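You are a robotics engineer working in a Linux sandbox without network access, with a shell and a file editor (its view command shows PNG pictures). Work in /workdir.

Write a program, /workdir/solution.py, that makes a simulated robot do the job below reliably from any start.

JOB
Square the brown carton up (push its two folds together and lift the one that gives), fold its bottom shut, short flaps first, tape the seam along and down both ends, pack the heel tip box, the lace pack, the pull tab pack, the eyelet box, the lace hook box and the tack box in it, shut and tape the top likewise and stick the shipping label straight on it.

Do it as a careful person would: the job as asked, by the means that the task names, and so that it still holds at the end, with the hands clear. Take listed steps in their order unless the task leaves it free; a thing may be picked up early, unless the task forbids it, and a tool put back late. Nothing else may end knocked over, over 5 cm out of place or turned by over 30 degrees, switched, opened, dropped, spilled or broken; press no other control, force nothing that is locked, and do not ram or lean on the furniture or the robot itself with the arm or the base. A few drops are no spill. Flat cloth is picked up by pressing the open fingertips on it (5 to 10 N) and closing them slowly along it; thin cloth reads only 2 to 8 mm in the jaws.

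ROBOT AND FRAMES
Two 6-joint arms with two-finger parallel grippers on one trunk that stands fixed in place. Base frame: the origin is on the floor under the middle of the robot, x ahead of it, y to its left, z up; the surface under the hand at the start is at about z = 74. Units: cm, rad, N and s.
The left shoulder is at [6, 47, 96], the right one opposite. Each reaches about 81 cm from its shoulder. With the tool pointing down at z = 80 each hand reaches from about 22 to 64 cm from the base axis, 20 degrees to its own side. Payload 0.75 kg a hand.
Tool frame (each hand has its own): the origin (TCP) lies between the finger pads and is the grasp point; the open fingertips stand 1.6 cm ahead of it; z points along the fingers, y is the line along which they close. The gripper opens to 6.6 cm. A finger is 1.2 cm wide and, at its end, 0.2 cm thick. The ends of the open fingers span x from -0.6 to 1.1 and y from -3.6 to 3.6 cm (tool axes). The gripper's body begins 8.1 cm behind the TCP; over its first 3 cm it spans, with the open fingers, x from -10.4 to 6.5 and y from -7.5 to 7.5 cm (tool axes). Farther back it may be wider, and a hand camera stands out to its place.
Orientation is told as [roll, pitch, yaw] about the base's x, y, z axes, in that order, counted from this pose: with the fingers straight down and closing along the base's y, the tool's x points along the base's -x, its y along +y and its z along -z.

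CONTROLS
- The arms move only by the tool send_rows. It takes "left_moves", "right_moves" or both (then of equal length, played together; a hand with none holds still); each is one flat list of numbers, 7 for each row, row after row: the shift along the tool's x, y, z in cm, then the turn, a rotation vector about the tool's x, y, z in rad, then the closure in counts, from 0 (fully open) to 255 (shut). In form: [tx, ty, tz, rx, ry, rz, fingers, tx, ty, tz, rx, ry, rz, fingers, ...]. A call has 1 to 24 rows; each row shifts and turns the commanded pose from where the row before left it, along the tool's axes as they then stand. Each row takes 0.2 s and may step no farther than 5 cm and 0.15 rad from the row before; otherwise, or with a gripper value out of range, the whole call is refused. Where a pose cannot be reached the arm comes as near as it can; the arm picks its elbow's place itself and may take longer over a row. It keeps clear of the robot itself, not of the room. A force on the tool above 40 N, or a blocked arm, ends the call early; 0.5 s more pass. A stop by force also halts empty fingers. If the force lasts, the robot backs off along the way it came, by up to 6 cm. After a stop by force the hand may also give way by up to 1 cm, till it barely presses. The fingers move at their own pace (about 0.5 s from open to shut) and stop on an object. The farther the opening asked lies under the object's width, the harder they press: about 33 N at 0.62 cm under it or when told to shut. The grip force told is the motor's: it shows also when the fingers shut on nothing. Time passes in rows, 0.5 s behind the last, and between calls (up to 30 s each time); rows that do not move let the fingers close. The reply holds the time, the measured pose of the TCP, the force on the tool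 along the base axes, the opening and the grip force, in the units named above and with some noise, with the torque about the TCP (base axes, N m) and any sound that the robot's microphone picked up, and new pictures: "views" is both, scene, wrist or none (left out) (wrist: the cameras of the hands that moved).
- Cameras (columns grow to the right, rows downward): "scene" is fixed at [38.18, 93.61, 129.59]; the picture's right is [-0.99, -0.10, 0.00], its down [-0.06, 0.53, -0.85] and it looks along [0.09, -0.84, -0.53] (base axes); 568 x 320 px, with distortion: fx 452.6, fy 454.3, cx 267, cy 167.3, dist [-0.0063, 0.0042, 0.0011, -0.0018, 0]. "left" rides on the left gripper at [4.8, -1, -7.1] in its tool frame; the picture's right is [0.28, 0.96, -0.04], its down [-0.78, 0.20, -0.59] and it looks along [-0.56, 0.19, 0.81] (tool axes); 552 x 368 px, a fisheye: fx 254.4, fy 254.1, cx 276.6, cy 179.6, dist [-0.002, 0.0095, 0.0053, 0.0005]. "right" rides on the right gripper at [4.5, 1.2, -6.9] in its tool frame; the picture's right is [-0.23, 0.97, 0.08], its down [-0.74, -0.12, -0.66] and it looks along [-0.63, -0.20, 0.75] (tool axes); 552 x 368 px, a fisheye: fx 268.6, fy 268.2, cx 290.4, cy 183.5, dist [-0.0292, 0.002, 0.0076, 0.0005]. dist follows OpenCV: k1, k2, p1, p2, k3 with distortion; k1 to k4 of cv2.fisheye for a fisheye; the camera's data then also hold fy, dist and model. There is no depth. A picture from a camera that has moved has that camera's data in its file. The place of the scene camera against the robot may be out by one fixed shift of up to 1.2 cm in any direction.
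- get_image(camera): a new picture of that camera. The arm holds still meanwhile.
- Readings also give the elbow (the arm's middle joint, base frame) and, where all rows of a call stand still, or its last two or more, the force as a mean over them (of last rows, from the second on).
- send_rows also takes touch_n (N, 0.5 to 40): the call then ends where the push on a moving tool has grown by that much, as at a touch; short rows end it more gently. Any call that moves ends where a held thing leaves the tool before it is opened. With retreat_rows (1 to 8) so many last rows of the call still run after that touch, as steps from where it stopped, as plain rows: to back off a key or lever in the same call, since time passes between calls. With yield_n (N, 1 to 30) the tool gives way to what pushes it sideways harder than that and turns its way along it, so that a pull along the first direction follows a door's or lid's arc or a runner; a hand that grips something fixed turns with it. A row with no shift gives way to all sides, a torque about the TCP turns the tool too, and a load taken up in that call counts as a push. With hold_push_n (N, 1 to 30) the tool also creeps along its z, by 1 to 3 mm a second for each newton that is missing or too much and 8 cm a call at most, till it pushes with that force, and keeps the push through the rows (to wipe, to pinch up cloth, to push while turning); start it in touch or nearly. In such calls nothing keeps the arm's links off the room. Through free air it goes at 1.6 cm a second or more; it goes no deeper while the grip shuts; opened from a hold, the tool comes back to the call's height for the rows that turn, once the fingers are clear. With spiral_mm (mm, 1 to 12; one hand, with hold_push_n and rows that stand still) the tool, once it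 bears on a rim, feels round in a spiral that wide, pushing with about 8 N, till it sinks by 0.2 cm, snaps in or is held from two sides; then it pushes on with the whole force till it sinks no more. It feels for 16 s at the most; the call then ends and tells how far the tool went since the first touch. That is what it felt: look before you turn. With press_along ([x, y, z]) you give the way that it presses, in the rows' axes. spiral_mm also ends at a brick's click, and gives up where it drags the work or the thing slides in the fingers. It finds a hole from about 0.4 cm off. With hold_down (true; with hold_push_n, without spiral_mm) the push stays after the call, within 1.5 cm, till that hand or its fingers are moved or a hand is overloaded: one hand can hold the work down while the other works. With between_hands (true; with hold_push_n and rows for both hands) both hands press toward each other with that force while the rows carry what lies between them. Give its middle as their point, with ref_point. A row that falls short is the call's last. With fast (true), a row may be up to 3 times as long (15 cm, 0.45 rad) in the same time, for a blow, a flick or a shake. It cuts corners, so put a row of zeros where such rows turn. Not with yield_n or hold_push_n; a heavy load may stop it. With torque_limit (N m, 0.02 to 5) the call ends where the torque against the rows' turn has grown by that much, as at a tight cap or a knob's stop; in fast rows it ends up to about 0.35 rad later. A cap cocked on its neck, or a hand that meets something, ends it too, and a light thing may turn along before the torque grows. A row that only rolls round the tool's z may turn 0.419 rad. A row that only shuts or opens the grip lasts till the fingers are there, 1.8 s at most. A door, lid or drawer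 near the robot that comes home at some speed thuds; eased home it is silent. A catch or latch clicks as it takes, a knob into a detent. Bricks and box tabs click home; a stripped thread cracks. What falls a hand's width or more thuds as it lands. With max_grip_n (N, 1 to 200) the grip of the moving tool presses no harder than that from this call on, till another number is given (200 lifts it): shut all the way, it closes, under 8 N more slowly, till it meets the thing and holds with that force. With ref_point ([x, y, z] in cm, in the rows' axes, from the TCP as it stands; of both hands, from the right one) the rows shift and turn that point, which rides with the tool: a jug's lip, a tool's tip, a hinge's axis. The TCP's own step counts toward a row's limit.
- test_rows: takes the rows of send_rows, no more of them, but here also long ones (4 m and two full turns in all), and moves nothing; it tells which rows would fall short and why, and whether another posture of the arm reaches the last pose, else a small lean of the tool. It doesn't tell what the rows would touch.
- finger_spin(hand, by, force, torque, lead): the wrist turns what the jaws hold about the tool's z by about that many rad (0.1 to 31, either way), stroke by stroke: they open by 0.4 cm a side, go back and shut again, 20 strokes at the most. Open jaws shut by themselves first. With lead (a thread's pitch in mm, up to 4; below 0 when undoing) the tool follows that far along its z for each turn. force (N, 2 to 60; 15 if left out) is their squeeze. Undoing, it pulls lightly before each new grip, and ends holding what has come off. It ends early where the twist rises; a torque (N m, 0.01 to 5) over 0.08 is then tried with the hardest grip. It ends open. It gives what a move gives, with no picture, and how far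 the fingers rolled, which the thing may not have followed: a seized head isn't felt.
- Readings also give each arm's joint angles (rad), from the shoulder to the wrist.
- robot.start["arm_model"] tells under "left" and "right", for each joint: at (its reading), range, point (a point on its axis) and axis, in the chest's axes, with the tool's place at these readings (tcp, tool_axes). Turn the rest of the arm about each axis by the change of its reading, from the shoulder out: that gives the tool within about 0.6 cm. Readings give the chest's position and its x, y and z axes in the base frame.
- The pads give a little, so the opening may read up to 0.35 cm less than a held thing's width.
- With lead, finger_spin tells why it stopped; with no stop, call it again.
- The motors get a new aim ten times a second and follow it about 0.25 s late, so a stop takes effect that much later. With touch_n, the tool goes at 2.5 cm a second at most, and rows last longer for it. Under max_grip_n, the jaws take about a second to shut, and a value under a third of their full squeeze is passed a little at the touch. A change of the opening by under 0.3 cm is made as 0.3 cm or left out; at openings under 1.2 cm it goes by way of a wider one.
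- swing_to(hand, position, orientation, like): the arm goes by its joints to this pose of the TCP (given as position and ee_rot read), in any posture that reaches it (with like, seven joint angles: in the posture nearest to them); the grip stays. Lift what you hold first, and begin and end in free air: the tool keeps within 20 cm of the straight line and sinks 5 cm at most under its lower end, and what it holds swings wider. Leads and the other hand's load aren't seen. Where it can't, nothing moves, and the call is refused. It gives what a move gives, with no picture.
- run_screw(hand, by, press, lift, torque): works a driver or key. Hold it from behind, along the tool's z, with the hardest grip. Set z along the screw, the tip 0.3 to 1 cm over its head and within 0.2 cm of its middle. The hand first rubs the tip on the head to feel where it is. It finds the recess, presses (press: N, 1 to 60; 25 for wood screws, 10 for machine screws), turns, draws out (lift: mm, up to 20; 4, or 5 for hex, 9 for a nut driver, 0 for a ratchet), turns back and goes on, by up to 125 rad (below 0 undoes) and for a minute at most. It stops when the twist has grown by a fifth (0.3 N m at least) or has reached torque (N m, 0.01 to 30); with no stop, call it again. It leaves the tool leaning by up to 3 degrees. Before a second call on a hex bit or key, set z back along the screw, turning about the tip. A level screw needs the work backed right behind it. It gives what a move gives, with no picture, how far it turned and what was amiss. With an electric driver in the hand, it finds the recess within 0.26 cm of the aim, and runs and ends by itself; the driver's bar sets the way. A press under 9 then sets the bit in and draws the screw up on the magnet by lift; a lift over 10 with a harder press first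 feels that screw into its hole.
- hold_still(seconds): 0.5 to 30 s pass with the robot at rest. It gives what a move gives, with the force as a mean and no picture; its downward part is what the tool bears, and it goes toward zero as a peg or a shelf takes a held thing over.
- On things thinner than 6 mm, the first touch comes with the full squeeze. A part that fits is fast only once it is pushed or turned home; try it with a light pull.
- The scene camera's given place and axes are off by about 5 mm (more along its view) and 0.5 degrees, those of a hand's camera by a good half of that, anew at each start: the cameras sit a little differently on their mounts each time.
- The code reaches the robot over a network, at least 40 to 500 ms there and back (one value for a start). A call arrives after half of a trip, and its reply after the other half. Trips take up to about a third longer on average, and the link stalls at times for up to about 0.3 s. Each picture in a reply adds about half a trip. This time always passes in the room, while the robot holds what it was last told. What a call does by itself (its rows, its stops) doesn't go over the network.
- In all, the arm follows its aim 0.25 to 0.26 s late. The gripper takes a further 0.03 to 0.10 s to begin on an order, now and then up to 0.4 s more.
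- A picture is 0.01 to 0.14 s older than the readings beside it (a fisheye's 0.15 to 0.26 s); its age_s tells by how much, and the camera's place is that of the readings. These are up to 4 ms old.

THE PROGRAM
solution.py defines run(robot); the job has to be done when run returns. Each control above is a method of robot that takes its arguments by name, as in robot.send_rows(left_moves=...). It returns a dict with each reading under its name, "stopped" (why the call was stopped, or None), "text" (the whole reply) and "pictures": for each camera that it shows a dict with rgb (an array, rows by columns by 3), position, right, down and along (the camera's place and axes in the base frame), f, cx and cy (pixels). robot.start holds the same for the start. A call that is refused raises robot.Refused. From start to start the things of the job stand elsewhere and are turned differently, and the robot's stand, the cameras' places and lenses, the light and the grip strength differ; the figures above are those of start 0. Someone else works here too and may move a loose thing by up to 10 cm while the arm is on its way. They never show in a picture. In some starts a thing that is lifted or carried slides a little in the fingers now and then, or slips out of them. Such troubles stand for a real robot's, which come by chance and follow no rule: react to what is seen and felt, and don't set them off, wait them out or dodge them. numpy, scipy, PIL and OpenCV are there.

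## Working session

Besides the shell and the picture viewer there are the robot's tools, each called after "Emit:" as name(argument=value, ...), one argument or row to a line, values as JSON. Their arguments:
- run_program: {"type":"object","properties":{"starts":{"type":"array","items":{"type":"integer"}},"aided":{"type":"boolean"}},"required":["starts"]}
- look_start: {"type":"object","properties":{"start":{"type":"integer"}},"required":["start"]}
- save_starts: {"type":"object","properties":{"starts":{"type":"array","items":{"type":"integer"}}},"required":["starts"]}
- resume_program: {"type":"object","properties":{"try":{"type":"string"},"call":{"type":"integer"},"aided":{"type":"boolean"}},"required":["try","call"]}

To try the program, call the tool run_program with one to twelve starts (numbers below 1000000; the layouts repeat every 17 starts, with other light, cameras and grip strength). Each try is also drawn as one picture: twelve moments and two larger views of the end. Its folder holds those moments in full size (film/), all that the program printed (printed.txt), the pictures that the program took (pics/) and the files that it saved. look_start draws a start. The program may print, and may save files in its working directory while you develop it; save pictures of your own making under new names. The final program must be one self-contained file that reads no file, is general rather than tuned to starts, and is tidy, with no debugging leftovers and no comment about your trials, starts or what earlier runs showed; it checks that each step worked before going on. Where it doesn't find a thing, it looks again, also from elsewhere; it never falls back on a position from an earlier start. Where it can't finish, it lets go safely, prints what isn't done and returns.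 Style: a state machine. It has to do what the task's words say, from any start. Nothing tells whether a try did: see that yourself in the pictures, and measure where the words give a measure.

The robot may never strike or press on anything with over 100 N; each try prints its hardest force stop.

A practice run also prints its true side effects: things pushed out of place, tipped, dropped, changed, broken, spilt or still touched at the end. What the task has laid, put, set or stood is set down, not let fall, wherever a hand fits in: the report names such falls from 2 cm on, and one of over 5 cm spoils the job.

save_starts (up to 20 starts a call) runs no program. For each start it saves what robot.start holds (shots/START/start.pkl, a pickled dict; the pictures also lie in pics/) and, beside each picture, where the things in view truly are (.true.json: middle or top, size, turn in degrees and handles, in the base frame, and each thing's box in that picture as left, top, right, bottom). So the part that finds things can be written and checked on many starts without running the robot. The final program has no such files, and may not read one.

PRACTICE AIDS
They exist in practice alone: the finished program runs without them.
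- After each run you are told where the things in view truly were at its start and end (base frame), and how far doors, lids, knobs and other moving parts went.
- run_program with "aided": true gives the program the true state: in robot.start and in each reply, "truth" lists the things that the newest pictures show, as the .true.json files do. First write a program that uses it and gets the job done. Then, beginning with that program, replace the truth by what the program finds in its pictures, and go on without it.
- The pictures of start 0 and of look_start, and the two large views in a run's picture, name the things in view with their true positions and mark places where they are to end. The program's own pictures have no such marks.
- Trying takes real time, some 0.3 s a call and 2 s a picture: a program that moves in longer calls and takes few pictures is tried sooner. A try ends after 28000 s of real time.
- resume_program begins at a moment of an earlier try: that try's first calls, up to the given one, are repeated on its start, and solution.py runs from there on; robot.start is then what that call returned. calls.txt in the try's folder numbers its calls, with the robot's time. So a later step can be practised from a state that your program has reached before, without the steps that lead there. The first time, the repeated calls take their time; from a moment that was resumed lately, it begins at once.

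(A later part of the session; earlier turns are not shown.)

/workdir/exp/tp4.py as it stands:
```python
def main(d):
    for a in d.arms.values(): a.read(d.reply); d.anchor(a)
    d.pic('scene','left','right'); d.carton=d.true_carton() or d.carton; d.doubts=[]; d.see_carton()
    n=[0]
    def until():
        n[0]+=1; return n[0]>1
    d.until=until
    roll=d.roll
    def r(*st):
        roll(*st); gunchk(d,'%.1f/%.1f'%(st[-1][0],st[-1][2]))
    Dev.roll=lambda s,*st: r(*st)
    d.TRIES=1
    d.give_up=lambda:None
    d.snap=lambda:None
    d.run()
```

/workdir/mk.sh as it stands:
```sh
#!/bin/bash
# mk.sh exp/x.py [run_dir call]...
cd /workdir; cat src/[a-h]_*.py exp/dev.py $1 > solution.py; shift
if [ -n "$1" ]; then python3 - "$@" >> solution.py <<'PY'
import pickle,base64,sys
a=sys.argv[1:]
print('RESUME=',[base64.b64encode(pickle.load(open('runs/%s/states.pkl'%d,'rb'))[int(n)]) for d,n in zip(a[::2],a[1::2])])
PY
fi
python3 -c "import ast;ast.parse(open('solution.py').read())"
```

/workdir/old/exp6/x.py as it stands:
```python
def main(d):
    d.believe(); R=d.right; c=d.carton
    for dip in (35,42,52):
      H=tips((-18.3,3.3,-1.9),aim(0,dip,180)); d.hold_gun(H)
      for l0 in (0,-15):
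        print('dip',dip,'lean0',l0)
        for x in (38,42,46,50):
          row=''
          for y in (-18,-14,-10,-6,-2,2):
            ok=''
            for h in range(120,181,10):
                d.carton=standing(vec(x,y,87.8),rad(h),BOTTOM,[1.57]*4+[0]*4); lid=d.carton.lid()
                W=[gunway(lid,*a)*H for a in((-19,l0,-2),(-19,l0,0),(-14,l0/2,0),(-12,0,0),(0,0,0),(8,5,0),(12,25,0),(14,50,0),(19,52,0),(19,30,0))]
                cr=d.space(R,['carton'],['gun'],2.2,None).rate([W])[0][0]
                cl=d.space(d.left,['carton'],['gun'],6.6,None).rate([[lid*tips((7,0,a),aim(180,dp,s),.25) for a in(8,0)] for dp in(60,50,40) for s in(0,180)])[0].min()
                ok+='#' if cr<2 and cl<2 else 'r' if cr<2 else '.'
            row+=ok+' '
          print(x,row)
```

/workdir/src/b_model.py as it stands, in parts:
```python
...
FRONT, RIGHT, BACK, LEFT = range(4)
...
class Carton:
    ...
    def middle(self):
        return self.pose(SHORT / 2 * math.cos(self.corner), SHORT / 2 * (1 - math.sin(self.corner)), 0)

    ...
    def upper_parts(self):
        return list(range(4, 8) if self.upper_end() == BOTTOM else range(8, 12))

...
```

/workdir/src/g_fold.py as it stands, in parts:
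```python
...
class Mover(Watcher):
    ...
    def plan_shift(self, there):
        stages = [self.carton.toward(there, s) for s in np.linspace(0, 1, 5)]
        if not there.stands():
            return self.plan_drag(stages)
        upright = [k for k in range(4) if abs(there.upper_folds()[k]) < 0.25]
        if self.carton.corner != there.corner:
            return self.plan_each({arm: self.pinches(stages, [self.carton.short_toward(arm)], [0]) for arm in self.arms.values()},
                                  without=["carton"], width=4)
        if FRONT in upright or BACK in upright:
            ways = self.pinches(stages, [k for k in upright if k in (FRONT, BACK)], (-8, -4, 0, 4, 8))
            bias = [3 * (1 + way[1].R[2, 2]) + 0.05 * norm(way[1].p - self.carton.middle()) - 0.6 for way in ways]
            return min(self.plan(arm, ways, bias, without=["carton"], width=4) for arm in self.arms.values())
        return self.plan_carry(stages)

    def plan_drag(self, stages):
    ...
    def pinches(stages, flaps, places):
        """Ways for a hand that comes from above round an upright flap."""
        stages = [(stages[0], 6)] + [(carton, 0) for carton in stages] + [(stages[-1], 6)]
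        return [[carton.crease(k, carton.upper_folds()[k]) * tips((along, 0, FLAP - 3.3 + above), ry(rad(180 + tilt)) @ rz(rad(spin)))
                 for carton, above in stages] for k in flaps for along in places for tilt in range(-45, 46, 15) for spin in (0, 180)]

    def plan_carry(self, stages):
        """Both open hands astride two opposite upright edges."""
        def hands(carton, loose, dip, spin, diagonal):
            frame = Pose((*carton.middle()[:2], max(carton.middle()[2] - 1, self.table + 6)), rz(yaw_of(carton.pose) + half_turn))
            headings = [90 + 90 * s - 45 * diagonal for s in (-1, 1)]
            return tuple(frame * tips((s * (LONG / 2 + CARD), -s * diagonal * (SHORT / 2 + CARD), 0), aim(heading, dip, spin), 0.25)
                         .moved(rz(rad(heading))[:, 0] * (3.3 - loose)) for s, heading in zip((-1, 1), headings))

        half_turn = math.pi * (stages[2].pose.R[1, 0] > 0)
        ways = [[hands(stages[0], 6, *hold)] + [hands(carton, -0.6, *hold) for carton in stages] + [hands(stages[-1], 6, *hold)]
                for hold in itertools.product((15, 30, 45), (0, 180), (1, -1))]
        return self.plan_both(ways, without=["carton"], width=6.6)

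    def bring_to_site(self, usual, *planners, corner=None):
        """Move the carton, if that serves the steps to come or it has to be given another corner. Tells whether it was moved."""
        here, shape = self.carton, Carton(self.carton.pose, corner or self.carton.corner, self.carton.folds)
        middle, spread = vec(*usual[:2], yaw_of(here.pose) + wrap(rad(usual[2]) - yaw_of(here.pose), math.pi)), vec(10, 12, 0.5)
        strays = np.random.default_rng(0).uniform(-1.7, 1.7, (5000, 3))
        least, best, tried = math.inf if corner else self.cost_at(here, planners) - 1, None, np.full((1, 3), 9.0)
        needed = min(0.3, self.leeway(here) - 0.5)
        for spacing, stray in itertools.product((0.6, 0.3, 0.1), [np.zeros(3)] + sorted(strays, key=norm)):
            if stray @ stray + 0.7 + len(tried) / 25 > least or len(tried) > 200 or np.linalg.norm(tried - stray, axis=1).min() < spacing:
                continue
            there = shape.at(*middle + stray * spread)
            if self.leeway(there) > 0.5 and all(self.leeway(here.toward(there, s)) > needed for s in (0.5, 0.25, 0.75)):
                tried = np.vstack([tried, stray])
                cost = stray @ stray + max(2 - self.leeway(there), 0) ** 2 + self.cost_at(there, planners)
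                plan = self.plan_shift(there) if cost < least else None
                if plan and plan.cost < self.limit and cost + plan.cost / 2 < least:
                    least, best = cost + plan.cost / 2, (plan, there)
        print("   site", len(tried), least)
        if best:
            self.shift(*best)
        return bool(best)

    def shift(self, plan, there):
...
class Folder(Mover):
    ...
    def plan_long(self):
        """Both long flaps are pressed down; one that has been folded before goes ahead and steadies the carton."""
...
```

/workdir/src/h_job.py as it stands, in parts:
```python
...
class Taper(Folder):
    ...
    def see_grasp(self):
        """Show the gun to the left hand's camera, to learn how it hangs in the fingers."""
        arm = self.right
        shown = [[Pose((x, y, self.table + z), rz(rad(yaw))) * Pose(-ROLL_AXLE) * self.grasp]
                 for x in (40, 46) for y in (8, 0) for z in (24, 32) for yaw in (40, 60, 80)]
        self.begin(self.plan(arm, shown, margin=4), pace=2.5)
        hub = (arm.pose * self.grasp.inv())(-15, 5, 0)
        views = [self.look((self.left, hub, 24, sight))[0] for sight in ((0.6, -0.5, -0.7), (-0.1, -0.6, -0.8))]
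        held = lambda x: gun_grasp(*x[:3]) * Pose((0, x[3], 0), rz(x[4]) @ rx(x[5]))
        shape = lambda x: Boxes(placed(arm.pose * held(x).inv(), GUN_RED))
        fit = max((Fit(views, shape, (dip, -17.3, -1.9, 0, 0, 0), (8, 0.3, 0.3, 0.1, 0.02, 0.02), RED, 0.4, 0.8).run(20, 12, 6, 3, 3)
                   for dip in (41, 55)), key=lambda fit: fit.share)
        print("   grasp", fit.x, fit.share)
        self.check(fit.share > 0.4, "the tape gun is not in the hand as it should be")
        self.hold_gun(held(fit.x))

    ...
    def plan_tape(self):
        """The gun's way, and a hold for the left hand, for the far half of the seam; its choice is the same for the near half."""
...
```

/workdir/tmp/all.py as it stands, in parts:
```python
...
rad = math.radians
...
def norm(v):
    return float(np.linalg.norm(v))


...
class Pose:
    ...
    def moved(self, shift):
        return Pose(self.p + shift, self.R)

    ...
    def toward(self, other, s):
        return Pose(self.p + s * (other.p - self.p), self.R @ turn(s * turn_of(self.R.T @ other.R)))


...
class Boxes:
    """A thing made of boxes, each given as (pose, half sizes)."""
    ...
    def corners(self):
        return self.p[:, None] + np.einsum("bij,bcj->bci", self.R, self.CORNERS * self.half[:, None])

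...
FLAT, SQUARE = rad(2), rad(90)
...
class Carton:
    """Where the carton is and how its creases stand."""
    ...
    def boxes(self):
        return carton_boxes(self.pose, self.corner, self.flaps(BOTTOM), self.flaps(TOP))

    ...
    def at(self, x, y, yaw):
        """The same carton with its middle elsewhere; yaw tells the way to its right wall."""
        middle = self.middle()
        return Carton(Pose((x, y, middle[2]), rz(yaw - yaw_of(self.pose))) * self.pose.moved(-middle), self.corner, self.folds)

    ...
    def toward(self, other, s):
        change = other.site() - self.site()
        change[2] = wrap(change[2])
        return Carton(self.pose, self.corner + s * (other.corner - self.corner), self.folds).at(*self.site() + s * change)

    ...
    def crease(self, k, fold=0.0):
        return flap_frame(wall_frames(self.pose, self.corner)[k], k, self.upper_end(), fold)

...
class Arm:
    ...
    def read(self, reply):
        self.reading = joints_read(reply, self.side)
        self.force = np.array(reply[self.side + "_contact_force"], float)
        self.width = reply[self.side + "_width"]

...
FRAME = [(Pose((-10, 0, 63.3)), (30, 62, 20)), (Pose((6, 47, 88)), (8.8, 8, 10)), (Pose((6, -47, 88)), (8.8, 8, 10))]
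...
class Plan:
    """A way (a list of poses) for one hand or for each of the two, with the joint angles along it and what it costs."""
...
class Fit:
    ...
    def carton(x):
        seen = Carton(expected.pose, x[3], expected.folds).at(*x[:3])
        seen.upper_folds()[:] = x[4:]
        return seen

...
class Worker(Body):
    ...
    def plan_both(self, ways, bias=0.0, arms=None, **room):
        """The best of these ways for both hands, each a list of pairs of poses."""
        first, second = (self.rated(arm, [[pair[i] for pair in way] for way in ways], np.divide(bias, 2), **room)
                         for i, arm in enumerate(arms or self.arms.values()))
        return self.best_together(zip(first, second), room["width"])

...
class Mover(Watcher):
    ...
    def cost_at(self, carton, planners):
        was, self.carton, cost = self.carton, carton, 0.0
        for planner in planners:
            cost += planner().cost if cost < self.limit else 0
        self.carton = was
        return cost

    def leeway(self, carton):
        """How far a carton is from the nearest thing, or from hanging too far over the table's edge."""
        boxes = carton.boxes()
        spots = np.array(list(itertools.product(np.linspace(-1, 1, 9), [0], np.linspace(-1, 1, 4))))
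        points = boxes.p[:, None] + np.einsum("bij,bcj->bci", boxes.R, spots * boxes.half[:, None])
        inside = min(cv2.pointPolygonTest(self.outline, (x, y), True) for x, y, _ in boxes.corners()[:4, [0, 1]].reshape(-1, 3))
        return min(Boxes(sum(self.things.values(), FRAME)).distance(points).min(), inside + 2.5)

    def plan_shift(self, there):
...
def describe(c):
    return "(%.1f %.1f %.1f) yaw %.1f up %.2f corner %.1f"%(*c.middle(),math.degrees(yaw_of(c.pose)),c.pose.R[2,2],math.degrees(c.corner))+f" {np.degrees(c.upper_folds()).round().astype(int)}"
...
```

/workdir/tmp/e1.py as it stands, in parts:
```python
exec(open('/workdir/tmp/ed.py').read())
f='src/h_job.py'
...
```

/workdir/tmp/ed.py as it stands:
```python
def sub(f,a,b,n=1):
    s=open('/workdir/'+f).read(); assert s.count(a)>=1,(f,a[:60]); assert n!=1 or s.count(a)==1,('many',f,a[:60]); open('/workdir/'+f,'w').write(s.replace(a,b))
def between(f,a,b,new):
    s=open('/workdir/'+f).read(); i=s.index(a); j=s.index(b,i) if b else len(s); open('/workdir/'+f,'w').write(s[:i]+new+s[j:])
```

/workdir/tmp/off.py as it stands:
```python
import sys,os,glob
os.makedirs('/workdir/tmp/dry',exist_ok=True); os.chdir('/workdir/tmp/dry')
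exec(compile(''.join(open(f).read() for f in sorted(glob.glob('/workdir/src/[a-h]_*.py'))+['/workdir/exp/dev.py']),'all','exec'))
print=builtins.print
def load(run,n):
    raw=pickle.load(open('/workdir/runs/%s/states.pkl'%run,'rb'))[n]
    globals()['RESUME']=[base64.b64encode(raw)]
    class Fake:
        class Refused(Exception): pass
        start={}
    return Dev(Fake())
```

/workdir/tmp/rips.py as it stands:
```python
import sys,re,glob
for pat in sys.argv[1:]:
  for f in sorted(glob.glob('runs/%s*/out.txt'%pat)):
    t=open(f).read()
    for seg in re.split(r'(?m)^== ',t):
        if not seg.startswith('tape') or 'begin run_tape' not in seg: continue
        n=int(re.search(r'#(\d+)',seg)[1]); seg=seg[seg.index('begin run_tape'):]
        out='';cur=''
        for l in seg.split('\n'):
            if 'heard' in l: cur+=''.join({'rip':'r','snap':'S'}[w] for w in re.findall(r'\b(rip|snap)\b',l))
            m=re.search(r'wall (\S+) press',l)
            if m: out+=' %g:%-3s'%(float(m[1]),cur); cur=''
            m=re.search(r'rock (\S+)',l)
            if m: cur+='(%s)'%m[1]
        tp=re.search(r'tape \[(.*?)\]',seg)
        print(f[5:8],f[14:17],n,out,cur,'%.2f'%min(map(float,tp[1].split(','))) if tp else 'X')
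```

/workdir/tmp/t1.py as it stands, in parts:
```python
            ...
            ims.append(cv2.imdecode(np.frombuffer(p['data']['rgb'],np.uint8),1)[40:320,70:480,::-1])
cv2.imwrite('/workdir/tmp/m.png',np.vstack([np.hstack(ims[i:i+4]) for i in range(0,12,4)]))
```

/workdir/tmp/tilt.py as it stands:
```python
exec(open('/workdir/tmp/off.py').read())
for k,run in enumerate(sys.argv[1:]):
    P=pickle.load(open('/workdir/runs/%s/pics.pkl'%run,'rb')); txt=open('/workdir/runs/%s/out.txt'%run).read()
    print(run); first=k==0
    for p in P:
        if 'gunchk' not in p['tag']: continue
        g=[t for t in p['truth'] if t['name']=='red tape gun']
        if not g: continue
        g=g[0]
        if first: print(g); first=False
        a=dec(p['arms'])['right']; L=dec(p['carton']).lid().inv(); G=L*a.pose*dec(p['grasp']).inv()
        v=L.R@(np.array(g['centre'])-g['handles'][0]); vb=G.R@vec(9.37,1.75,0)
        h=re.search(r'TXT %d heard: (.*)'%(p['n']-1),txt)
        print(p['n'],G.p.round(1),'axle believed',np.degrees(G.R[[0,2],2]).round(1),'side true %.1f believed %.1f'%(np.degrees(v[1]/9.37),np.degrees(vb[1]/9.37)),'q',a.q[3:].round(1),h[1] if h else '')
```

```bash
cd /workdir && cat runs/106_start320/printed.txt | head -20; cat > tmp/o2.py <<'E'
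exec(open('/workdir/tmp/off.py').read())
d=load('107_start320',474)
for folds in ([1,87,52,87],[52,87,1,87],[52,87,52,87]):
  d.carton=Carton(d.carton.pose,SQUARE,np.radians([90,90,90,90]+folds)).at(41.0+d.off[0],-13.85+d.off[1],rad(-92))
  print(folds,d.carton.crease(0).p)
  for site in ((42,-10,-35),(42,-5,-45),(41,-8,-92),(41,0,-92),(41,0,-70),(41,8,-78)):
    there=d.carton.at(site[0],site[1],rad(site[2]))
    print('  ',site,'lee',[round(float(d.leeway(d.carton.toward(there,s))),1) for s in (.25,.5,.75,1)],'shift %.1f'%d.plan_shift(there).cost,'tape %.1f long %.1f'%(d.cost_at(there,[d.plan_tape]),d.cost_at(there,[d.plan_long])))
E
python3 tmp/o2.py
```

```text
turn: the hands have no room to work
pack: the hands have no room to work
pack: the hands have no room to work
pack: the hands have no room to work
shut_long_flaps: the hands have no room to work
shut_long_flaps: the hands have no room to work
shut_long_flaps: the hands have no room to work
shut_long_flaps: the hands have no room to work
shut_long_flaps: the hands have no room to work
Not done: shutting and taping the top, sticking the label on straight
[1, 87, 52, 87] [ 50.13 -13.81  85.59]
   (42, -10, -35) lee [-0.5, -2.4, -3.5, -3.7] shift inf tape 0.6 long 2.5
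   (42, -5, -45) lee [-0.1, -1.8, -3.0, -3.7] shift inf tape inf long 1.7
   (41, -8, -92) lee [1.4, 1.5, 1.4, 1.2] shift 0.5 tape inf long inf
   (41, 0, -92) lee [1.6, 1.4, 1.3, 1.1] shift 0.7 tape inf long inf
   (41, 0, -70) lee [0.8, -0.4, -1.5, -2.5] shift inf tape inf long 5.8
   (41, 8, -78) lee [1.2, 0.3, -0.6, -1.4] shift inf tape inf long inf
[52, 87, 1, 87] [ 50.13 -13.81  85.59]
   (42, -10, -35) lee [-0.5, -2.4, -3.5, -3.7] shift 0.3 tape 0.6 long 2.4
   (42, -5, -45) lee [-0.1, -1.8, -3.0, -3.7] shift 0.3 tape inf long 1.7
   (41, -8, -92) lee [1.4, 1.5, 1.4, 1.2] shift 0.3 tape inf long inf
   (41, 0, -92) lee [1.6, 1.4, 1.3, 1.1] shift 0.3 tape inf long inf
   (41, 0, -70) lee [0.8, -0.4, -1.5, -2.5] shift 0.3 tape inf long 2.7
   (41, 8, -78) lee [1.2, 0.3, -0.6, -1.4] shift 0.4 tape inf long 2.9
[52, 87, 52, 87] [ 50.13 -13.81  85.59]
   (42, -10, -35) lee [-0.5, -2.4, -3.5, -3.7] shift inf tape 0.6 long 2.4
   (42, -5, -45) lee [-0.1, -1.8, -3.0, -3.7] shift inf tape inf long 1.7
   (41, -8, -92) lee [1.4, 1.5, 1.4, 1.2] shift 8.1 tape inf long inf
   (41, 0, -92) lee [1.6, 1.4, 1.3, 1.1] shift 12.5 tape inf long inf
   (41, 0, -70) lee [0.8, -0.4, -1.5, -2.5] shift inf tape inf long 2.7
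   (41, 8, -78) lee [1.2, 0.3, -0.6, -1.4] shift inf tape inf long 2.8
```

```bash
cd /workdir && grep -E "^== |shift to|^!!|site " runs/107_start320/out.txt | cut -c1-140; cat > tmp/o2.py <<'E'
exec(open('/workdir/tmp/off.py').read())
d=load('107_start320',474)
print(describe(d.carton))
img=np.full((700,1000,3),255,np.uint8); px=lambda p:(int(500-p[1]*7),int(680-p[0]*7))
def draw(B,c):
    for b in B.corners(): cv2.polylines(img,[cv2.convexHull(np.array([px(p) for p in b]))],True,c,1)
for k,v in d.things.items(): draw(Boxes(v),(0,0,200)); cv2.putText(img,k,px(v[0][0].p),0,0.5,(0,0,0))
draw(Boxes(FRAME),(0,0,0)); draw(d.carton.boxes(),(0,150,0))
cv2.polylines(img,[np.array([px(p) for p in d.outline.reshape(-1,2)])],True,(200,0,0),1)
c=Carton(d.carton.pose,SQUARE,np.radians([90,90,90,90,1,87,52,87])).at(41.0+d.off[0],-13.85+d.off[1],rad(-92)); draw(c.boxes(),(0,150,250))
cv2.imwrite('/workdir/tmp/m.png',img)
E
python3 tmp/o2.py
```

```text
== survey #0 t0 real0 cpu0
== take_stock #52 t108 real80 cpu3
== square_up #59 t126 real106 cpu16
   site 17 1.4057319588587978
   shift to [ 43.73   1.58 -85.32]
== stand #91 t197 real175 cpu19
== shut_short_flaps #103 t223 real201 cpu22
   site 87 4.290739725459926
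   shift to [ 41.28   4.04 -93.85]
== shut_long_flaps #125 t291 real280 cpu45
   site 201 15.948181370062844
   shift to [ 48.81  -7.46 -38.51]
== tape #149 t363 real365 cpu67
   site 198 9.685331415766356
   shift to [ 46.68  -7.   -33.16]
== turn #227 t536 real581 cpu86
   site 67 3.0918163761048665
   shift to [ 45.68  11.   -76.16]
!! #237 turn the hands have no room to work [('turn', 2300), ('turn_over', 1724), ('begin', 2442), ('begin', 1233), ('check', 1191)]
== turn #245 t569 real615 cpu92
   site 52 3.1080705411859535
   shift to [ 45.68  11.   -76.16]
== pack #272 t627 real672 cpu99
   site 1 0.04166045075659164
== pack #291 t671 real707 cpu101
   site 1 0.14318468343713575
== pack #310 t706 real738 cpu104
   site 1 0.7543573034688811
!! #312 pack the hands have no room to work [('pack', 2310), ('pack_item', 2086), ('begin', 2442), ('begin', 1233), ('check', 1191)]
== pack #320 t722 real752 cpu106
   site 1 0.49958423860963475
!! #322 pack the hands have no room to work [('pack', 2310), ('pack_item', 2086), ('begin', 2442), ('begin', 1233), ('check', 1191)]
== pack #330 t737 real764 cpu109
   site 1 0.5229784721897295
!! #332 pack the hands have no room to work [('pack', 2310), ('pack_item', 2086), ('begin', 2442), ('begin', 1233), ('check', 1191)]
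== pack #340 t752 real776 cpu112
   site 1 0.48742437847557074
== pack #357 t788 real805 cpu114
   site 1 -0.7530096056603551
== pack #373 t822 real835 cpu120
   site 1 -0.7739110150170574
== pack #390 t862 real866 cpu122
   site 1 -0.7774241490849679
== shut_short_flaps #414 t927 real913 cpu125
   site 135 6.34274808283641
   shift to [ 41.87  13.46 -87.68]
== shut_long_flaps #437 t1011 real1064 cpu175
   site 24 1.937860470646053
   site 155 8.084008943411746
   shift to [ 48.45  -6.54 -31.87]
== tape #474 t1134 real1205 cpu213
== stick_label #544 t1278 real1401 cpu217
   site 1 0.4659951460463352
== finish #590 t1355 real1486 cpu219
(48.7 -6.2 80.5) yaw -32.9 up 1.00 corner 87.6 [51 87 53 90]
```

View /workdir/tmp/m.png

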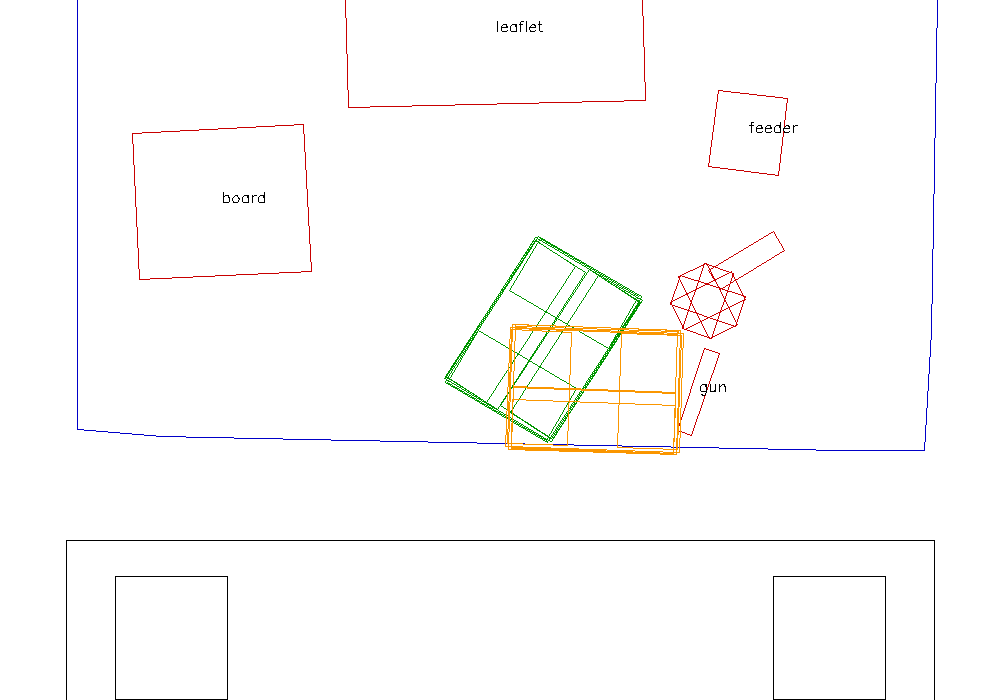

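```bash
cd /workdir && grep -n "bring_to_site" src/*.py exp/dev.py dry.py | cut -c1-150; grep -n "def upper_parts" -A3 src/b_model.py; cat > tmp/e2.py <<'E'
exec(open('/workdir/tmp/ed.py').read())
f='src/g_fold.py'
sub(f,'''        if FRONT in upright or BACK in upright:
            ways = self.pinches(stages, [k for k in upright if k in (FRONT, BACK)], (-8, -4, 0, 4, 8))
            bias = [3 * (1 + way[1].R[2, 2]) + 0.05 * norm(way[1].p - self.carton.middle()) - 0.6 for way in ways]
            return min(self.plan(arm, ways, bias, without=["carton"], width=4) for arm in self.arms.values())
        return self.plan_carry(stages)
''','''        if FRONT not in upright and BACK not in upright:
            return self.plan_carry(stages, upright)
        ways = self.pinches(stages, [k for k in upright if k in (FRONT, BACK)], (-8, -4, 0, 4, 8))
        bias = [3 * (1 + way[1].R[2, 2]) + 0.05 * norm(way[1].p - self.carton.middle()) - 0.6 for way in ways]
        plan = min(self.plan(arm, ways, bias, without=["carton"], width=4) for arm in self.arms.values())
        return plan if plan.cost < self.limit or len(upright) > 1 else self.plan_carry(stages, upright)
''')
sub(f,'def plan_carry(self, stages):','def plan_carry(self, stages, upright):')
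sub(f,'''        return self.plan_both(ways, without=["carton"], width=6.6)
''','''        low = set(range(12)) - {self.carton.upper_parts()[k] for k in upright}
        return self.plan_both(ways, 4 * len(upright), without=low, width=6.6)
''')
E
grep -n "" /dev/null
```

```text
src/g_fold.py:67:    def bring_to_site(self, usual, *planners, corner=None):
src/h_job.py:536:            self.bring_to_site(self.FLAT_SITE, self.plan_opening)
src/h_job.py:551:            self.bring_to_site(self.FOLDING_SITE, self.plan_short, *[self.plan_tuck] * bool(self.taped), corner=None if self.taped el
src/h_job.py:559:            self.bring_to_site(self.PACKING_SITE, self.plan_tuck)
src/h_job.py:562:        self.bring_to_site(self.TAPING_SITE, self.plan_tape, self.plan_long)
src/h_job.py:570:            self.bring_to_site(self.TAPING_SITE, self.plan_tape)
src/h_job.py:587:                self.bring_to_site(self.PACKING_SITE, self.plan_turning)
src/h_job.py:599:            self.bring_to_site(self.PACKING_SITE, self.plan_packing)
src/h_job.py:607:            self.bring_to_site(self.TAPING_SITE, self.plan_label)
151:    def upper_parts(self):
152-        return list(range(4, 8) if self.upper_end() == BOTTOM else range(8, 12))
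153-
154-    def crease(self, k, fold=0.0):
```

```bash
cd /workdir && cat > tmp/e2.py <<'E'
exec(open('/workdir/tmp/ed.py').read())
f='src/g_fold.py'
sub(f,'''    def bring_to_site(self, usual, *planners, corner=None):
        """Move the carton, if that serves the steps to come or it has to be given another corner. Tells whether it was moved."""
''','''    def plan_leeway(self):
        return Plan(2 * max(6 - self.leeway(self.carton), 0), {}, {})

    def bring_to_site(self, usual, *planners, corner=None):
        """Move the carton, if that serves the steps to come or it has to be given another corner; from a tight place, by way of a roomy one."""
        if not self.try_sites(usual, planners, corner):
            self.try_sites(self.FOLDING_SITE, [self.plan_leeway])
            self.try_sites(usual, planners, corner)

    def try_sites(self, usual, planners, corner=None):
        """Shift the carton to the best site that is found round the usual one. Tells whether it then stands at one that will do."""
''')
sub(f,"        return bool(best)\n","        return least < 2 * self.limit\n")
E
python3 tmp/e2.py; cat > tmp/o1.py <<'E'
exec(open('/workdir/tmp/off.py').read())
for folds in ([1,87,52,87],[52,87,1,87],[52,87,52,87]):
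    d=load('107_start320',474)
    d.carton=Carton(d.carton.pose,SQUARE,np.radians([90,90,90,90]+folds)).at(41.0+d.off[0],-13.85+d.off[1],rad(-92))
    def shift(plan,there): print('shift',plan.cost,there.site()*(1,1,57.3),[a.side for a in plan.ways]); d.carton=there
    d.shift=shift
    t=time.time(); d.bring_to_site(d.TAPING_SITE,d.plan_tape,d.plan_long); print(time.time()-t,d.plan_tape().cost,d.plan_long().cost)
E
python3 tmp/o1.py
```

```text
   site 201 inf
   site 23 1.1053051722816427
shift 1.609090196397573 [ 47.36  -3.99 -89.42] ['right']
   site 183 9.087052073138619
shift 5.917221226431582 [ 46.68  -7.   -33.16] ['left']
45.19257879257202 1.6101445705292203 2.9972073051212007
   site 111 6.129871585273816
shift 0.25080509834600195 [ 46.68  -7.   -33.16] ['right']
16.574140310287476 1.6101445705292203 2.8732348812991875
   site 201 inf
   site 201 10.728486
   site 201 inf
43.15868282318115 inf inf
```

```bash
cd /workdir && python3 - <<'E'
exec(open('/workdir/tmp/ed.py').read())
sub('src/h_job.py','(8, 0.3, 0.3, 0.1, 0.02, 0.02)','(8, 0.3, 0.3, 0.05, 0.008, 0.02)')
E
./mk.sh exp/tp4.py 107_start324 419 107_start329 155
```

```text
(no output)
```

Emit:
resume_program(
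  try="106_start329",
  call=154,
  aided=true,
)

```text
start 329: the program ran to its end; ended at 439 s after 19 calls; force stops 0; side effects: none; picture: runs/114_start329/film.png
truly, at the start (base frame, cm): brown carton middle [34.5, 18.2, 73.8], turned -72.0 degrees; heel tip box middle [35.0, 46.7, 75.9], turned -81.0 degrees; brown carton inside top [30.3, 16.8, 82.5], turned -72.0 degrees; lace pack middle [43.7, 48.0, 75.6], turned -6.0 degrees; pull tab pack middle [33.4, 55.6, 75.4], turned -150.0 degrees; eyelet box middle [45.6, 57.7, 75.6], turned 49.0 degrees; lace hook box middle [45.3, 40.2, 75.6], turned 60.0 degrees; tack box middle [35.0, 39.5, 75.6], turned -3.0 degrees; shipping label middle [64.0, -24.4, 81.2], turned -61.0 degrees; brown carton back bottom flap middle [30.7, -0.8, 74.8], turned to 0.0 degrees (shut 90.0, open 0.0); brown carton back wall middle [39.7, 2.0, 74.8], turned to 178.0 degrees (shut 90.0, open 0.0); spares board middle [39.6, 48.1, 74.0], turned -1.0 degrees; brown carton left top flap middle [42.0, 24.3, 74.5], turned to 0.0 degrees (shut 90.0, open 0.0); brown carton left wall middle [33.4, 21.5, 74.5], turned to 2.0 degrees (shut 90.0, open 0.0); brown carton front bottom flap middle [25.6, 15.3, 73.8], turned to 0.0 degrees (shut 90.0, open 0.0); brown carton front top flap middle [43.4, 21.0, 73.8], turned to 0.0 degrees (shut 90.0, open 0.0)
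truly, at the end (base frame, cm): brown carton middle [32.3, -10.7, 87.3], turned -19.0 degrees; heel tip box middle [35.0, 46.7, 75.9], turned -81.0 degrees; lace pack middle [43.7, 48.0, 75.6], turned -6.0 degrees; pull tab pack middle [33.4, 55.6, 75.4], turned -150.0 degrees; eyelet box middle [45.6, 57.7, 75.6], turned 49.0 degrees; lace hook box middle [45.3, 40.2, 75.6], turned 60.0 degrees; tack box middle [35.0, 39.5, 75.6], turned -3.0 degrees; shipping label middle [64.0, -24.4, 81.2], turned -61.0 degrees; red tape gun middle [44.5, -33.6, 76.6], turned 85.0 degrees; brown carton back bottom flap middle [36.9, 2.5, 95.0], turned to 53.0 degrees (shut 90.0, open 0.0); brown carton left bottom flap middle [27.8, 0.1, 92.2], turned to 87.5 degrees (shut 90.0, open 0.0); brown carton front bottom flap middle [33.4, -7.4, 95.0], turned to 53.0 degrees (shut 90.0, open 0.0); brown carton left wall middle [23.7, 1.6, 87.3], turned to 90.0 degrees (shut 90.0, open 0.0); brown carton back wall middle [38.1, 5.7, 87.3], turned to 90.0 degrees (shut 90.0, open 0.0); brown carton front top flap middle [32.3, -10.5, 77.9], turned to 1.8 degrees (shut 90.0, open 0.0); brown carton right wall middle [46.7, -6.5, 87.3], turned to 90.0 degrees (shut 90.0, open 0.0)
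truly, parts that move: brown carton back bottom flap turns from 90 (shut) to 0 (open) degrees: 0 at the start, 0 to 53 on the way, 53 at the end; brown carton back wall turns from 90 (shut) to 0 (open) degrees: 178 at the start, 90 to 178 on the way, 90 at the end; brown carton left top flap turns from 90 (shut) to 0 (open) degrees: 0 at the start, 0 to 0 on the way, 0 at the end; brown carton left wall turns from 90 (shut) to 0 (open) degrees: 2 at the start, 2 to 90 on the way, 90 at the end; brown carton front bottom flap turns from 90 (shut) to 0 (open) degrees: 0 at the start, 0 to 53 on the way, 53 at the end; brown carton front top flap turns from 90 (shut) to 0 (open) degrees: 0 at the start, 0 to 1.8 on the way, 1.8 at the end; brown carton left bottom flap turns from 90 (shut) to 0 (open) degrees: 87.5 at the start, 87.5 to 87.5 on the way, 87.5 at the end; brown carton right bottom flap turns from 90 (shut) to 0 (open) degrees: 87.5 at the start, 87.5 to 87.5 on the way, 87.5 at the end
```

Emit:
resume_program(
  try="106_start324",
  call=413,
  aided=true,
)

```text
start 324: the program ran to its end; ended at 1221 s after 92 calls; force stops 0; side effects: none; picture: runs/115_start324/film.png
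truly, at the start (base frame, cm): brown carton middle [43.6, 16.3, 74.9], turned -77.0 degrees; heel tip box middle [27.8, 41.4, 77.2], turned 5.0 degrees; brown carton inside top [39.3, 15.4, 83.6], turned -77.0 degrees; lace pack middle [24.3, 47.4, 76.5], turned 6.0 degrees; pull tab pack middle [37.9, 46.7, 76.4], turned 49.0 degrees; eyelet box middle [41.0, 39.3, 76.9], turned 146.0 degrees; lace hook box middle [33.0, 53.5, 76.9], turned -70.0 degrees; tack box middle [32.1, 34.1, 76.8], turned 155.0 degrees; shipping label middle [73.0, -24.3, 82.3], turned -78.0 degrees; brown carton back bottom flap middle [38.2, -2.3, 75.9], turned to 0.0 degrees (shut 90.0, open 0.0); brown carton right bottom flap middle [39.3, -5.6, 75.2], turned to -0.0 degrees (shut 90.0, open 0.0); brown carton front bottom flap middle [34.5, 14.3, 74.9], turned to 0.0 degrees (shut 90.0, open 0.0); spares board middle [32.5, 44.2, 75.0], turned 30.0 degrees; brown carton left bottom flap middle [34.1, 17.8, 75.6], turned to 0.0 degrees (shut 90.0, open 0.0); brown carton back wall middle [47.3, -0.2, 75.9], turned to 178.0 degrees (shut 90.0, open 0.0); brown carton left wall middle [42.8, 19.8, 75.6], turned to 2.0 degrees (shut 90.0, open 0.0)
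truly, at the end (base frame, cm): brown carton middle [44.2, 7.6, 80.0], turned -29.0 degrees; shipping label middle [73.0, -24.3, 82.3], turned -78.0 degrees; brown carton left top flap middle [33.4, 3.7, 84.7], turned to 90.0 degrees (shut 90.0, open 0.0); brown carton right top flap middle [47.1, -4.0, 84.7], turned to 90.0 degrees (shut 90.0, open 0.0); red tape gun middle [48.6, -22.8, 77.7], turned 39.0 degrees; brown carton right wall middle [50.9, -6.0, 80.0], turned to 88.3 degrees (shut 90.0, open 0.0); brown carton left wall middle [29.6, 5.7, 80.0], turned to 88.3 degrees (shut 90.0, open 0.0); brown carton front top flap middle [42.1, 3.8, 85.1], turned to 90.3 degrees (shut 90.0, open 0.0); brown carton back top flap middle [38.4, -4.1, 85.1], turned to 90.2 degrees (shut 90.0, open 0.0); brown carton back wall middle [36.3, -7.9, 80.0], turned to 91.7 degrees (shut 90.0, open 0.0); label feeder middle [75.6, -23.8, 78.5], turned -78.0 degrees; carton leaflet middle [78.4, 7.6, 88.0], turned -70.0 degrees; spares board middle [32.5, 44.2, 75.0], turned 30.0 degrees
truly, parts that move: brown carton back bottom flap turns from 90 (shut) to 0 (open) degrees: 0 at the start, 0 to 90 on the way, 90 at the end; brown carton right bottom flap turns from 90 (shut) to 0 (open) degrees: -0 at the start, -0 to 89.7 on the way, 89.7 at the end; brown carton front bottom flap turns from 90 (shut) to 0 (open) degrees: 0 at the start, 0 to 0 on the way, 0 at the end; brown carton left bottom flap turns from 90 (shut) to 0 (open) degrees: 0 at the start, 0 to 0 on the way, 0 at the end; brown carton back wall turns from 90 (shut) to 0 (open) degrees: 178 at the start, 91.7 to 178 on the way, 91.7 at the end; brown carton left wall turns from 90 (shut) to 0 (open) degrees: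 2 at the start, 2 to 88.3 on the way, 88.3 at the end; brown carton back top flap turns from 90 (shut) to 0 (open) degrees: 52.8 at the start, 52.8 to 90.3 on the way, 90.2 at the end; brown carton front top flap turns from 90 (shut) to 0 (open) degrees: 53 at the start, 53 to 90.3 on the way, 90.3 at the end
```

```bash
cd /workdir; cut -c1-200 runs/114_start329/out.txt | tail -12; python3 tmp/rips.py 115; python3 tmp/tilt.py 115_start324 | cut -c1-130
```

```text
   carton share 0.92
       seen  (35.3 -2.8 87.5) yaw -19.9 up -1.00 corner 90.1 [51 87 52 88]
== tape #164 t416 real9 cpu3
   search tape gun 0.8955223880597015 [ 46.81 -15.71  76.55]
   #166 begin take_gun cost 0.8 choice 30 ['r']
   confirm tape gun 0.8278688524590164 [-0.12  0.05 -0.  ] 0.0005937808284099955
   TXT 172 stopped in row 18 (right hand): the held thing left the tool
!! #174 tape stopped in row 18 (right hand): the held thing left the tool; the commanded pose [('tape', 2317), ('take_gun', 1864), ('follow', 1241), ('go', 1258)]
   #174 at l tip[ 28.3  10.2 109.5] e[-0.03  0.02 -0.02] F[-5.  4. -6.] w6.57
   #174 at r tip[ 40.1 -31.6  89.3] e[-0.03  0.03  0.01] F[-3. -0. -4.] w0.0
END #174 t439 real24
115 324 428  -20:r   -17.5:Sr  -15:r   -11:r   -7:r   -3.5:r   0:r   3.7:r   7.4:rr  11:r   15.2:rr  17.3:r   19.5:Sr  S 1.00
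115_start324
{'name': 'red tape gun', 'centre': [55.6, -9.0, 93.3], 'size': [30.7, 12.5, 5.8], 'yaw': -42.0, 'tilt': 89, 'foot_top_z': [77.6, 1
453 [-13.1   0.5  -6. ] axle believed [-1.   0.6] side true 0.5 believed 0.4 q [ 0.4  0.8 -0.7] rip
455 [-12.6   0.4  -5.9] axle believed [-0.8  0.2] side true 0.0 believed 0.0 q [ 0.4  0.8 -0.7] 
457 [-12.5   0.3  -5.8] axle believed [-0.8  0. ] side true 0.0 believed -0.1 q [ 0.4  0.8 -0.7] 
459 [-12.3   0.4  -3.4] axle believed [-0.8 -0.1] side true -0.9 believed -0.3 q [ 0.4  0.8 -0.7] snap, rip
461 [-12.3   0.5  -0.7] axle believed [-0.6  0.3] side true -0.5 believed 0.1 q [ 0.3  0.9 -0.6] rip
463 [-11.1  -0.2   1.5] axle believed [ 0.2 -0.5] side true -0.4 believed -0.4 q [ 0.   0.8 -0.4] 
465 [-11.2  -0.4   1.4] axle believed [ 0.4 -0.4] side true 0.2 believed -0.2 q [ 0.   0.8 -0.4] rip
467 [-7.5 -0.2  1.5] axle believed [-0.1 -0. ] side true 0.8 believed -0.1 q [ 0.   0.8 -0.4] rip
469 [-3.8 -0.3  1.5] axle believed [ 0.5 -0.2] side true 0.9 believed -0.0 q [ 0.   0.8 -0.3] rip
471 [-0.5 -0.3  1.6] axle believed [ 0.4 -0.5] side true 0.7 believed -0.4 q [ 0.1  0.8 -0.2] rip
479 [ 3.2 -0.4  1.5] axle believed [ 0.4 -0.7] side true 0.2 believed -0.6 q [-0.   0.8 -0.1] rip
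481 [ 6.8 -0.4  1.5] axle believed [ 0.2 -0.7] side true 0.4 believed -0.6 q [-0.1  0.8  0. ] rip, rip
483 [10.1 -0.8  1.6] axle believed [-0.3 -0.7] side true 0.3 believed -0.8 q [-0.3  0.8  0.2] rip
486 [14.  -0.  -1.2] axle believed [ 0.4 -0.3] side true 0.7 believed 0.3 q [-1.1  1.3  0.6] 
488 [13.  -0.1 -1.6] axle believed [-0.4 -0.9] side true -0.3 believed -0.7 q [-1.2  1.3  0.6] rip
490 [12.8 -0.2 -1.3] axle believed [-0.4 -1.2] side true -0.3 believed -0.9 q [-1.2  1.3  0.6] 
492 [12.7 -0.2 -3.6] axle believed [-0.6 -1.1] side true -0.9 believed -1.0 q [-1.2  1.2  0.6] rip
494 [12.7 -0.2 -5.8] axle believed [-0.4 -1.4] side true -0.0 believed -0.9 q [-1.2  1.2  0.7] snap, rip
496 [13.5 -0.5 -4.6] axle believed [-0.6 -1.3] side true -0.7 believed -1.4 q [-0.9  0.9  0.6] snap
498 [17.2  0.   1.6] axle believed [ 0.3 -0.2] side true -0.2 believed 0.0 q [-0.8  1.1  0.5] 
```

```bash
cd /workdir && sed 's/    d.TRIES=1/    see=d.see_grasp\n    def sg():\n        see(); k=1 if d.taped else -1; d.hold_gun(Pose(R=ry(rad(5*k))@rx(rad(-4*k)))*d.grasp)\n    d.see_grasp=sg\n    d.until=lambda: d.state!="tape"/' exp/tp4.py > exp/tp5.py && ./mk.sh exp/tp5.py 107_start324 419 107_start329 155
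```

```text
(no output)
```

Emit:
resume_program(
  try="106_start324",
  call=413,
  aided=true,
)

```text
start 324: the program ran to its end; ended at 1228 s after 100 calls; force stops 0; side effects: none; picture: runs/116_start324/film.png
truly, at the start (base frame, cm): brown carton middle [43.6, 16.3, 74.9], turned -77.0 degrees; heel tip box middle [27.8, 41.4, 77.2], turned 5.0 degrees; brown carton inside top [39.3, 15.4, 83.6], turned -77.0 degrees; lace pack middle [24.3, 47.4, 76.5], turned 6.0 degrees; pull tab pack middle [37.9, 46.7, 76.4], turned 49.0 degrees; eyelet box middle [41.0, 39.3, 76.9], turned 146.0 degrees; lace hook box middle [33.0, 53.5, 76.9], turned -70.0 degrees; tack box middle [32.1, 34.1, 76.8], turned 155.0 degrees; shipping label middle [73.0, -24.3, 82.3], turned -78.0 degrees; brown carton back bottom flap middle [38.2, -2.3, 75.9], turned to 0.0 degrees (shut 90.0, open 0.0); brown carton right bottom flap middle [39.3, -5.6, 75.2], turned to -0.0 degrees (shut 90.0, open 0.0); brown carton front bottom flap middle [34.5, 14.3, 74.9], turned to 0.0 degrees (shut 90.0, open 0.0); spares board middle [32.5, 44.2, 75.0], turned 30.0 degrees; brown carton left bottom flap middle [34.1, 17.8, 75.6], turned to 0.0 degrees (shut 90.0, open 0.0); brown carton back wall middle [47.3, -0.2, 75.9], turned to 178.0 degrees (shut 90.0, open 0.0); brown carton left wall middle [42.8, 19.8, 75.6], turned to 2.0 degrees (shut 90.0, open 0.0)
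truly, at the end (base frame, cm): brown carton middle [44.2, 7.6, 80.0], turned -29.0 degrees; shipping label middle [73.0, -24.3, 82.3], turned -78.0 degrees; brown carton left top flap middle [33.4, 3.7, 84.7], turned to 90.0 degrees (shut 90.0, open 0.0); brown carton right top flap middle [47.1, -4.0, 84.7], turned to 90.0 degrees (shut 90.0, open 0.0); red tape gun middle [48.4, -22.9, 77.7], turned 39.0 degrees; brown carton right wall middle [51.0, -6.0, 80.0], turned to 88.3 degrees (shut 90.0, open 0.0); brown carton left wall middle [29.6, 5.7, 80.0], turned to 88.3 degrees (shut 90.0, open 0.0); brown carton front top flap middle [42.2, 3.8, 85.1], turned to 90.3 degrees (shut 90.0, open 0.0); brown carton back top flap middle [38.4, -4.1, 85.1], turned to 90.2 degrees (shut 90.0, open 0.0); brown carton back wall middle [36.3, -7.9, 80.0], turned to 91.7 degrees (shut 90.0, open 0.0); label feeder middle [75.6, -23.8, 78.5], turned -78.0 degrees; carton leaflet middle [78.4, 7.6, 88.0], turned -70.0 degrees; spares board middle [32.5, 44.2, 75.0], turned 30.0 degrees
truly, parts that move: brown carton back bottom flap turns from 90 (shut) to 0 (open) degrees: 0 at the start, 0 to 90 on the way, 90 at the end; brown carton right bottom flap turns from 90 (shut) to 0 (open) degrees: -0 at the start, -0 to 89.7 on the way, 89.7 at the end; brown carton front bottom flap turns from 90 (shut) to 0 (open) degrees: 0 at the start, 0 to 0 on the way, 0 at the end; brown carton left bottom flap turns from 90 (shut) to 0 (open) degrees: 0 at the start, 0 to 0 on the way, 0 at the end; brown carton back wall turns from 90 (shut) to 0 (open) degrees: 178 at the start, 91.7 to 178 on the way, 91.7 at the end; brown carton left wall turns from 90 (shut) to 0 (open) degrees: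 2 at the start, 2 to 88.3 on the way, 88.3 at the end; brown carton back top flap turns from 90 (shut) to 0 (open) degrees: 52.8 at the start, 52.8 to 90.3 on the way, 90.2 at the end; brown carton front top flap turns from 90 (shut) to 0 (open) degrees: 53 at the start, 53 to 90.3 on the way, 90.3 at the end
```

Emit:
resume_program(
  try="107_start329",
  call=155,
  aided=true,
)

```text
start 329: the program ran to its end; ended at 586 s after 98 calls; force stops 0; side effects: none; picture: runs/117_start329/film.png
truly, at the start (base frame, cm): brown carton middle [34.5, 18.2, 73.8], turned -72.0 degrees; heel tip box middle [35.0, 46.7, 75.9], turned -81.0 degrees; brown carton inside top [30.3, 16.8, 82.5], turned -72.0 degrees; lace pack middle [43.7, 48.0, 75.6], turned -6.0 degrees; pull tab pack middle [33.4, 55.6, 75.4], turned -150.0 degrees; eyelet box middle [45.6, 57.7, 75.6], turned 49.0 degrees; lace hook box middle [45.3, 40.2, 75.6], turned 60.0 degrees; tack box middle [35.0, 39.5, 75.6], turned -3.0 degrees; shipping label middle [64.0, -24.4, 81.2], turned -61.0 degrees; brown carton back bottom flap middle [30.7, -0.8, 74.8], turned to 0.0 degrees (shut 90.0, open 0.0); brown carton back wall middle [39.7, 2.0, 74.8], turned to 178.0 degrees (shut 90.0, open 0.0); spares board middle [39.6, 48.1, 74.0], turned -1.0 degrees; brown carton left top flap middle [42.0, 24.3, 74.5], turned to 0.0 degrees (shut 90.0, open 0.0); brown carton left wall middle [33.4, 21.5, 74.5], turned to 2.0 degrees (shut 90.0, open 0.0); brown carton front bottom flap middle [25.6, 15.3, 73.8], turned to 0.0 degrees (shut 90.0, open 0.0); brown carton front top flap middle [43.4, 21.0, 73.8], turned to 0.0 degrees (shut 90.0, open 0.0)
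truly, at the end (base frame, cm): brown carton middle [33.0, -10.6, 87.3], turned -18.0 degrees; heel tip box middle [35.0, 46.7, 75.9], turned -81.0 degrees; brown carton inside top [35.7, -2.3, 91.8], turned -18.0 degrees; lace pack middle [43.7, 48.0, 75.6], turned -6.0 degrees; pull tab pack middle [33.4, 55.6, 75.4], turned -150.0 degrees; eyelet box middle [45.6, 57.7, 75.6], turned 49.0 degrees; lace hook box middle [45.3, 40.2, 75.6], turned 60.0 degrees; tack box middle [35.0, 39.5, 75.6], turned -3.0 degrees; shipping label middle [64.0, -24.4, 81.2], turned -61.0 degrees; brown carton right bottom flap middle [43.3, -4.7, 92.0], turned to 90.0 degrees (shut 90.0, open 0.0); brown carton left bottom flap middle [28.3, 0.0, 92.0], turned to 90.0 degrees (shut 90.0, open 0.0); brown carton left wall middle [24.2, 1.3, 87.3], turned to 89.1 degrees (shut 90.0, open 0.0); brown carton right wall middle [47.4, -6.1, 87.3], turned to 89.1 degrees (shut 90.0, open 0.0); brown carton front bottom flap middle [34.3, -6.5, 92.4], turned to 89.1 degrees (shut 90.0, open 0.0); brown carton back bottom flap middle [37.2, 1.7, 92.4], turned to 90.3 degrees (shut 90.0, open 0.0); brown carton left top flap middle [24.2, 1.3, 78.3], turned to 0.0 degrees (shut 90.0, open 0.0)
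truly, parts that move: brown carton back bottom flap turns from 90 (shut) to 0 (open) degrees: 0 at the start, 0 to 90.3 on the way, 90.3 at the end; brown carton back wall turns from 90 (shut) to 0 (open) degrees: 178 at the start, 47.4 to 178 on the way, 90.9 at the end; brown carton left top flap turns from 90 (shut) to 0 (open) degrees: 0 at the start, 0 to 0 on the way, 0 at the end; brown carton left wall turns from 90 (shut) to 0 (open) degrees: 2 at the start, 2 to 132.6 on the way, 89.1 at the end; brown carton front bottom flap turns from 90 (shut) to 0 (open) degrees: 0 at the start, -0.4 to 90.3 on the way, 89.1 at the end; brown carton front top flap turns from 90 (shut) to 0 (open) degrees: 0 at the start, -0.3 to 3.7 on the way, 0.8 at the end; brown carton left bottom flap turns from 90 (shut) to 0 (open) degrees: 0 at the start, -0.4 to 144 on the way, 90 at the end; brown carton back top flap turns from 90 (shut) to 0 (open) degrees: 0 at the start, -2.8 to 1.4 on the way, 0.9 at the end
```

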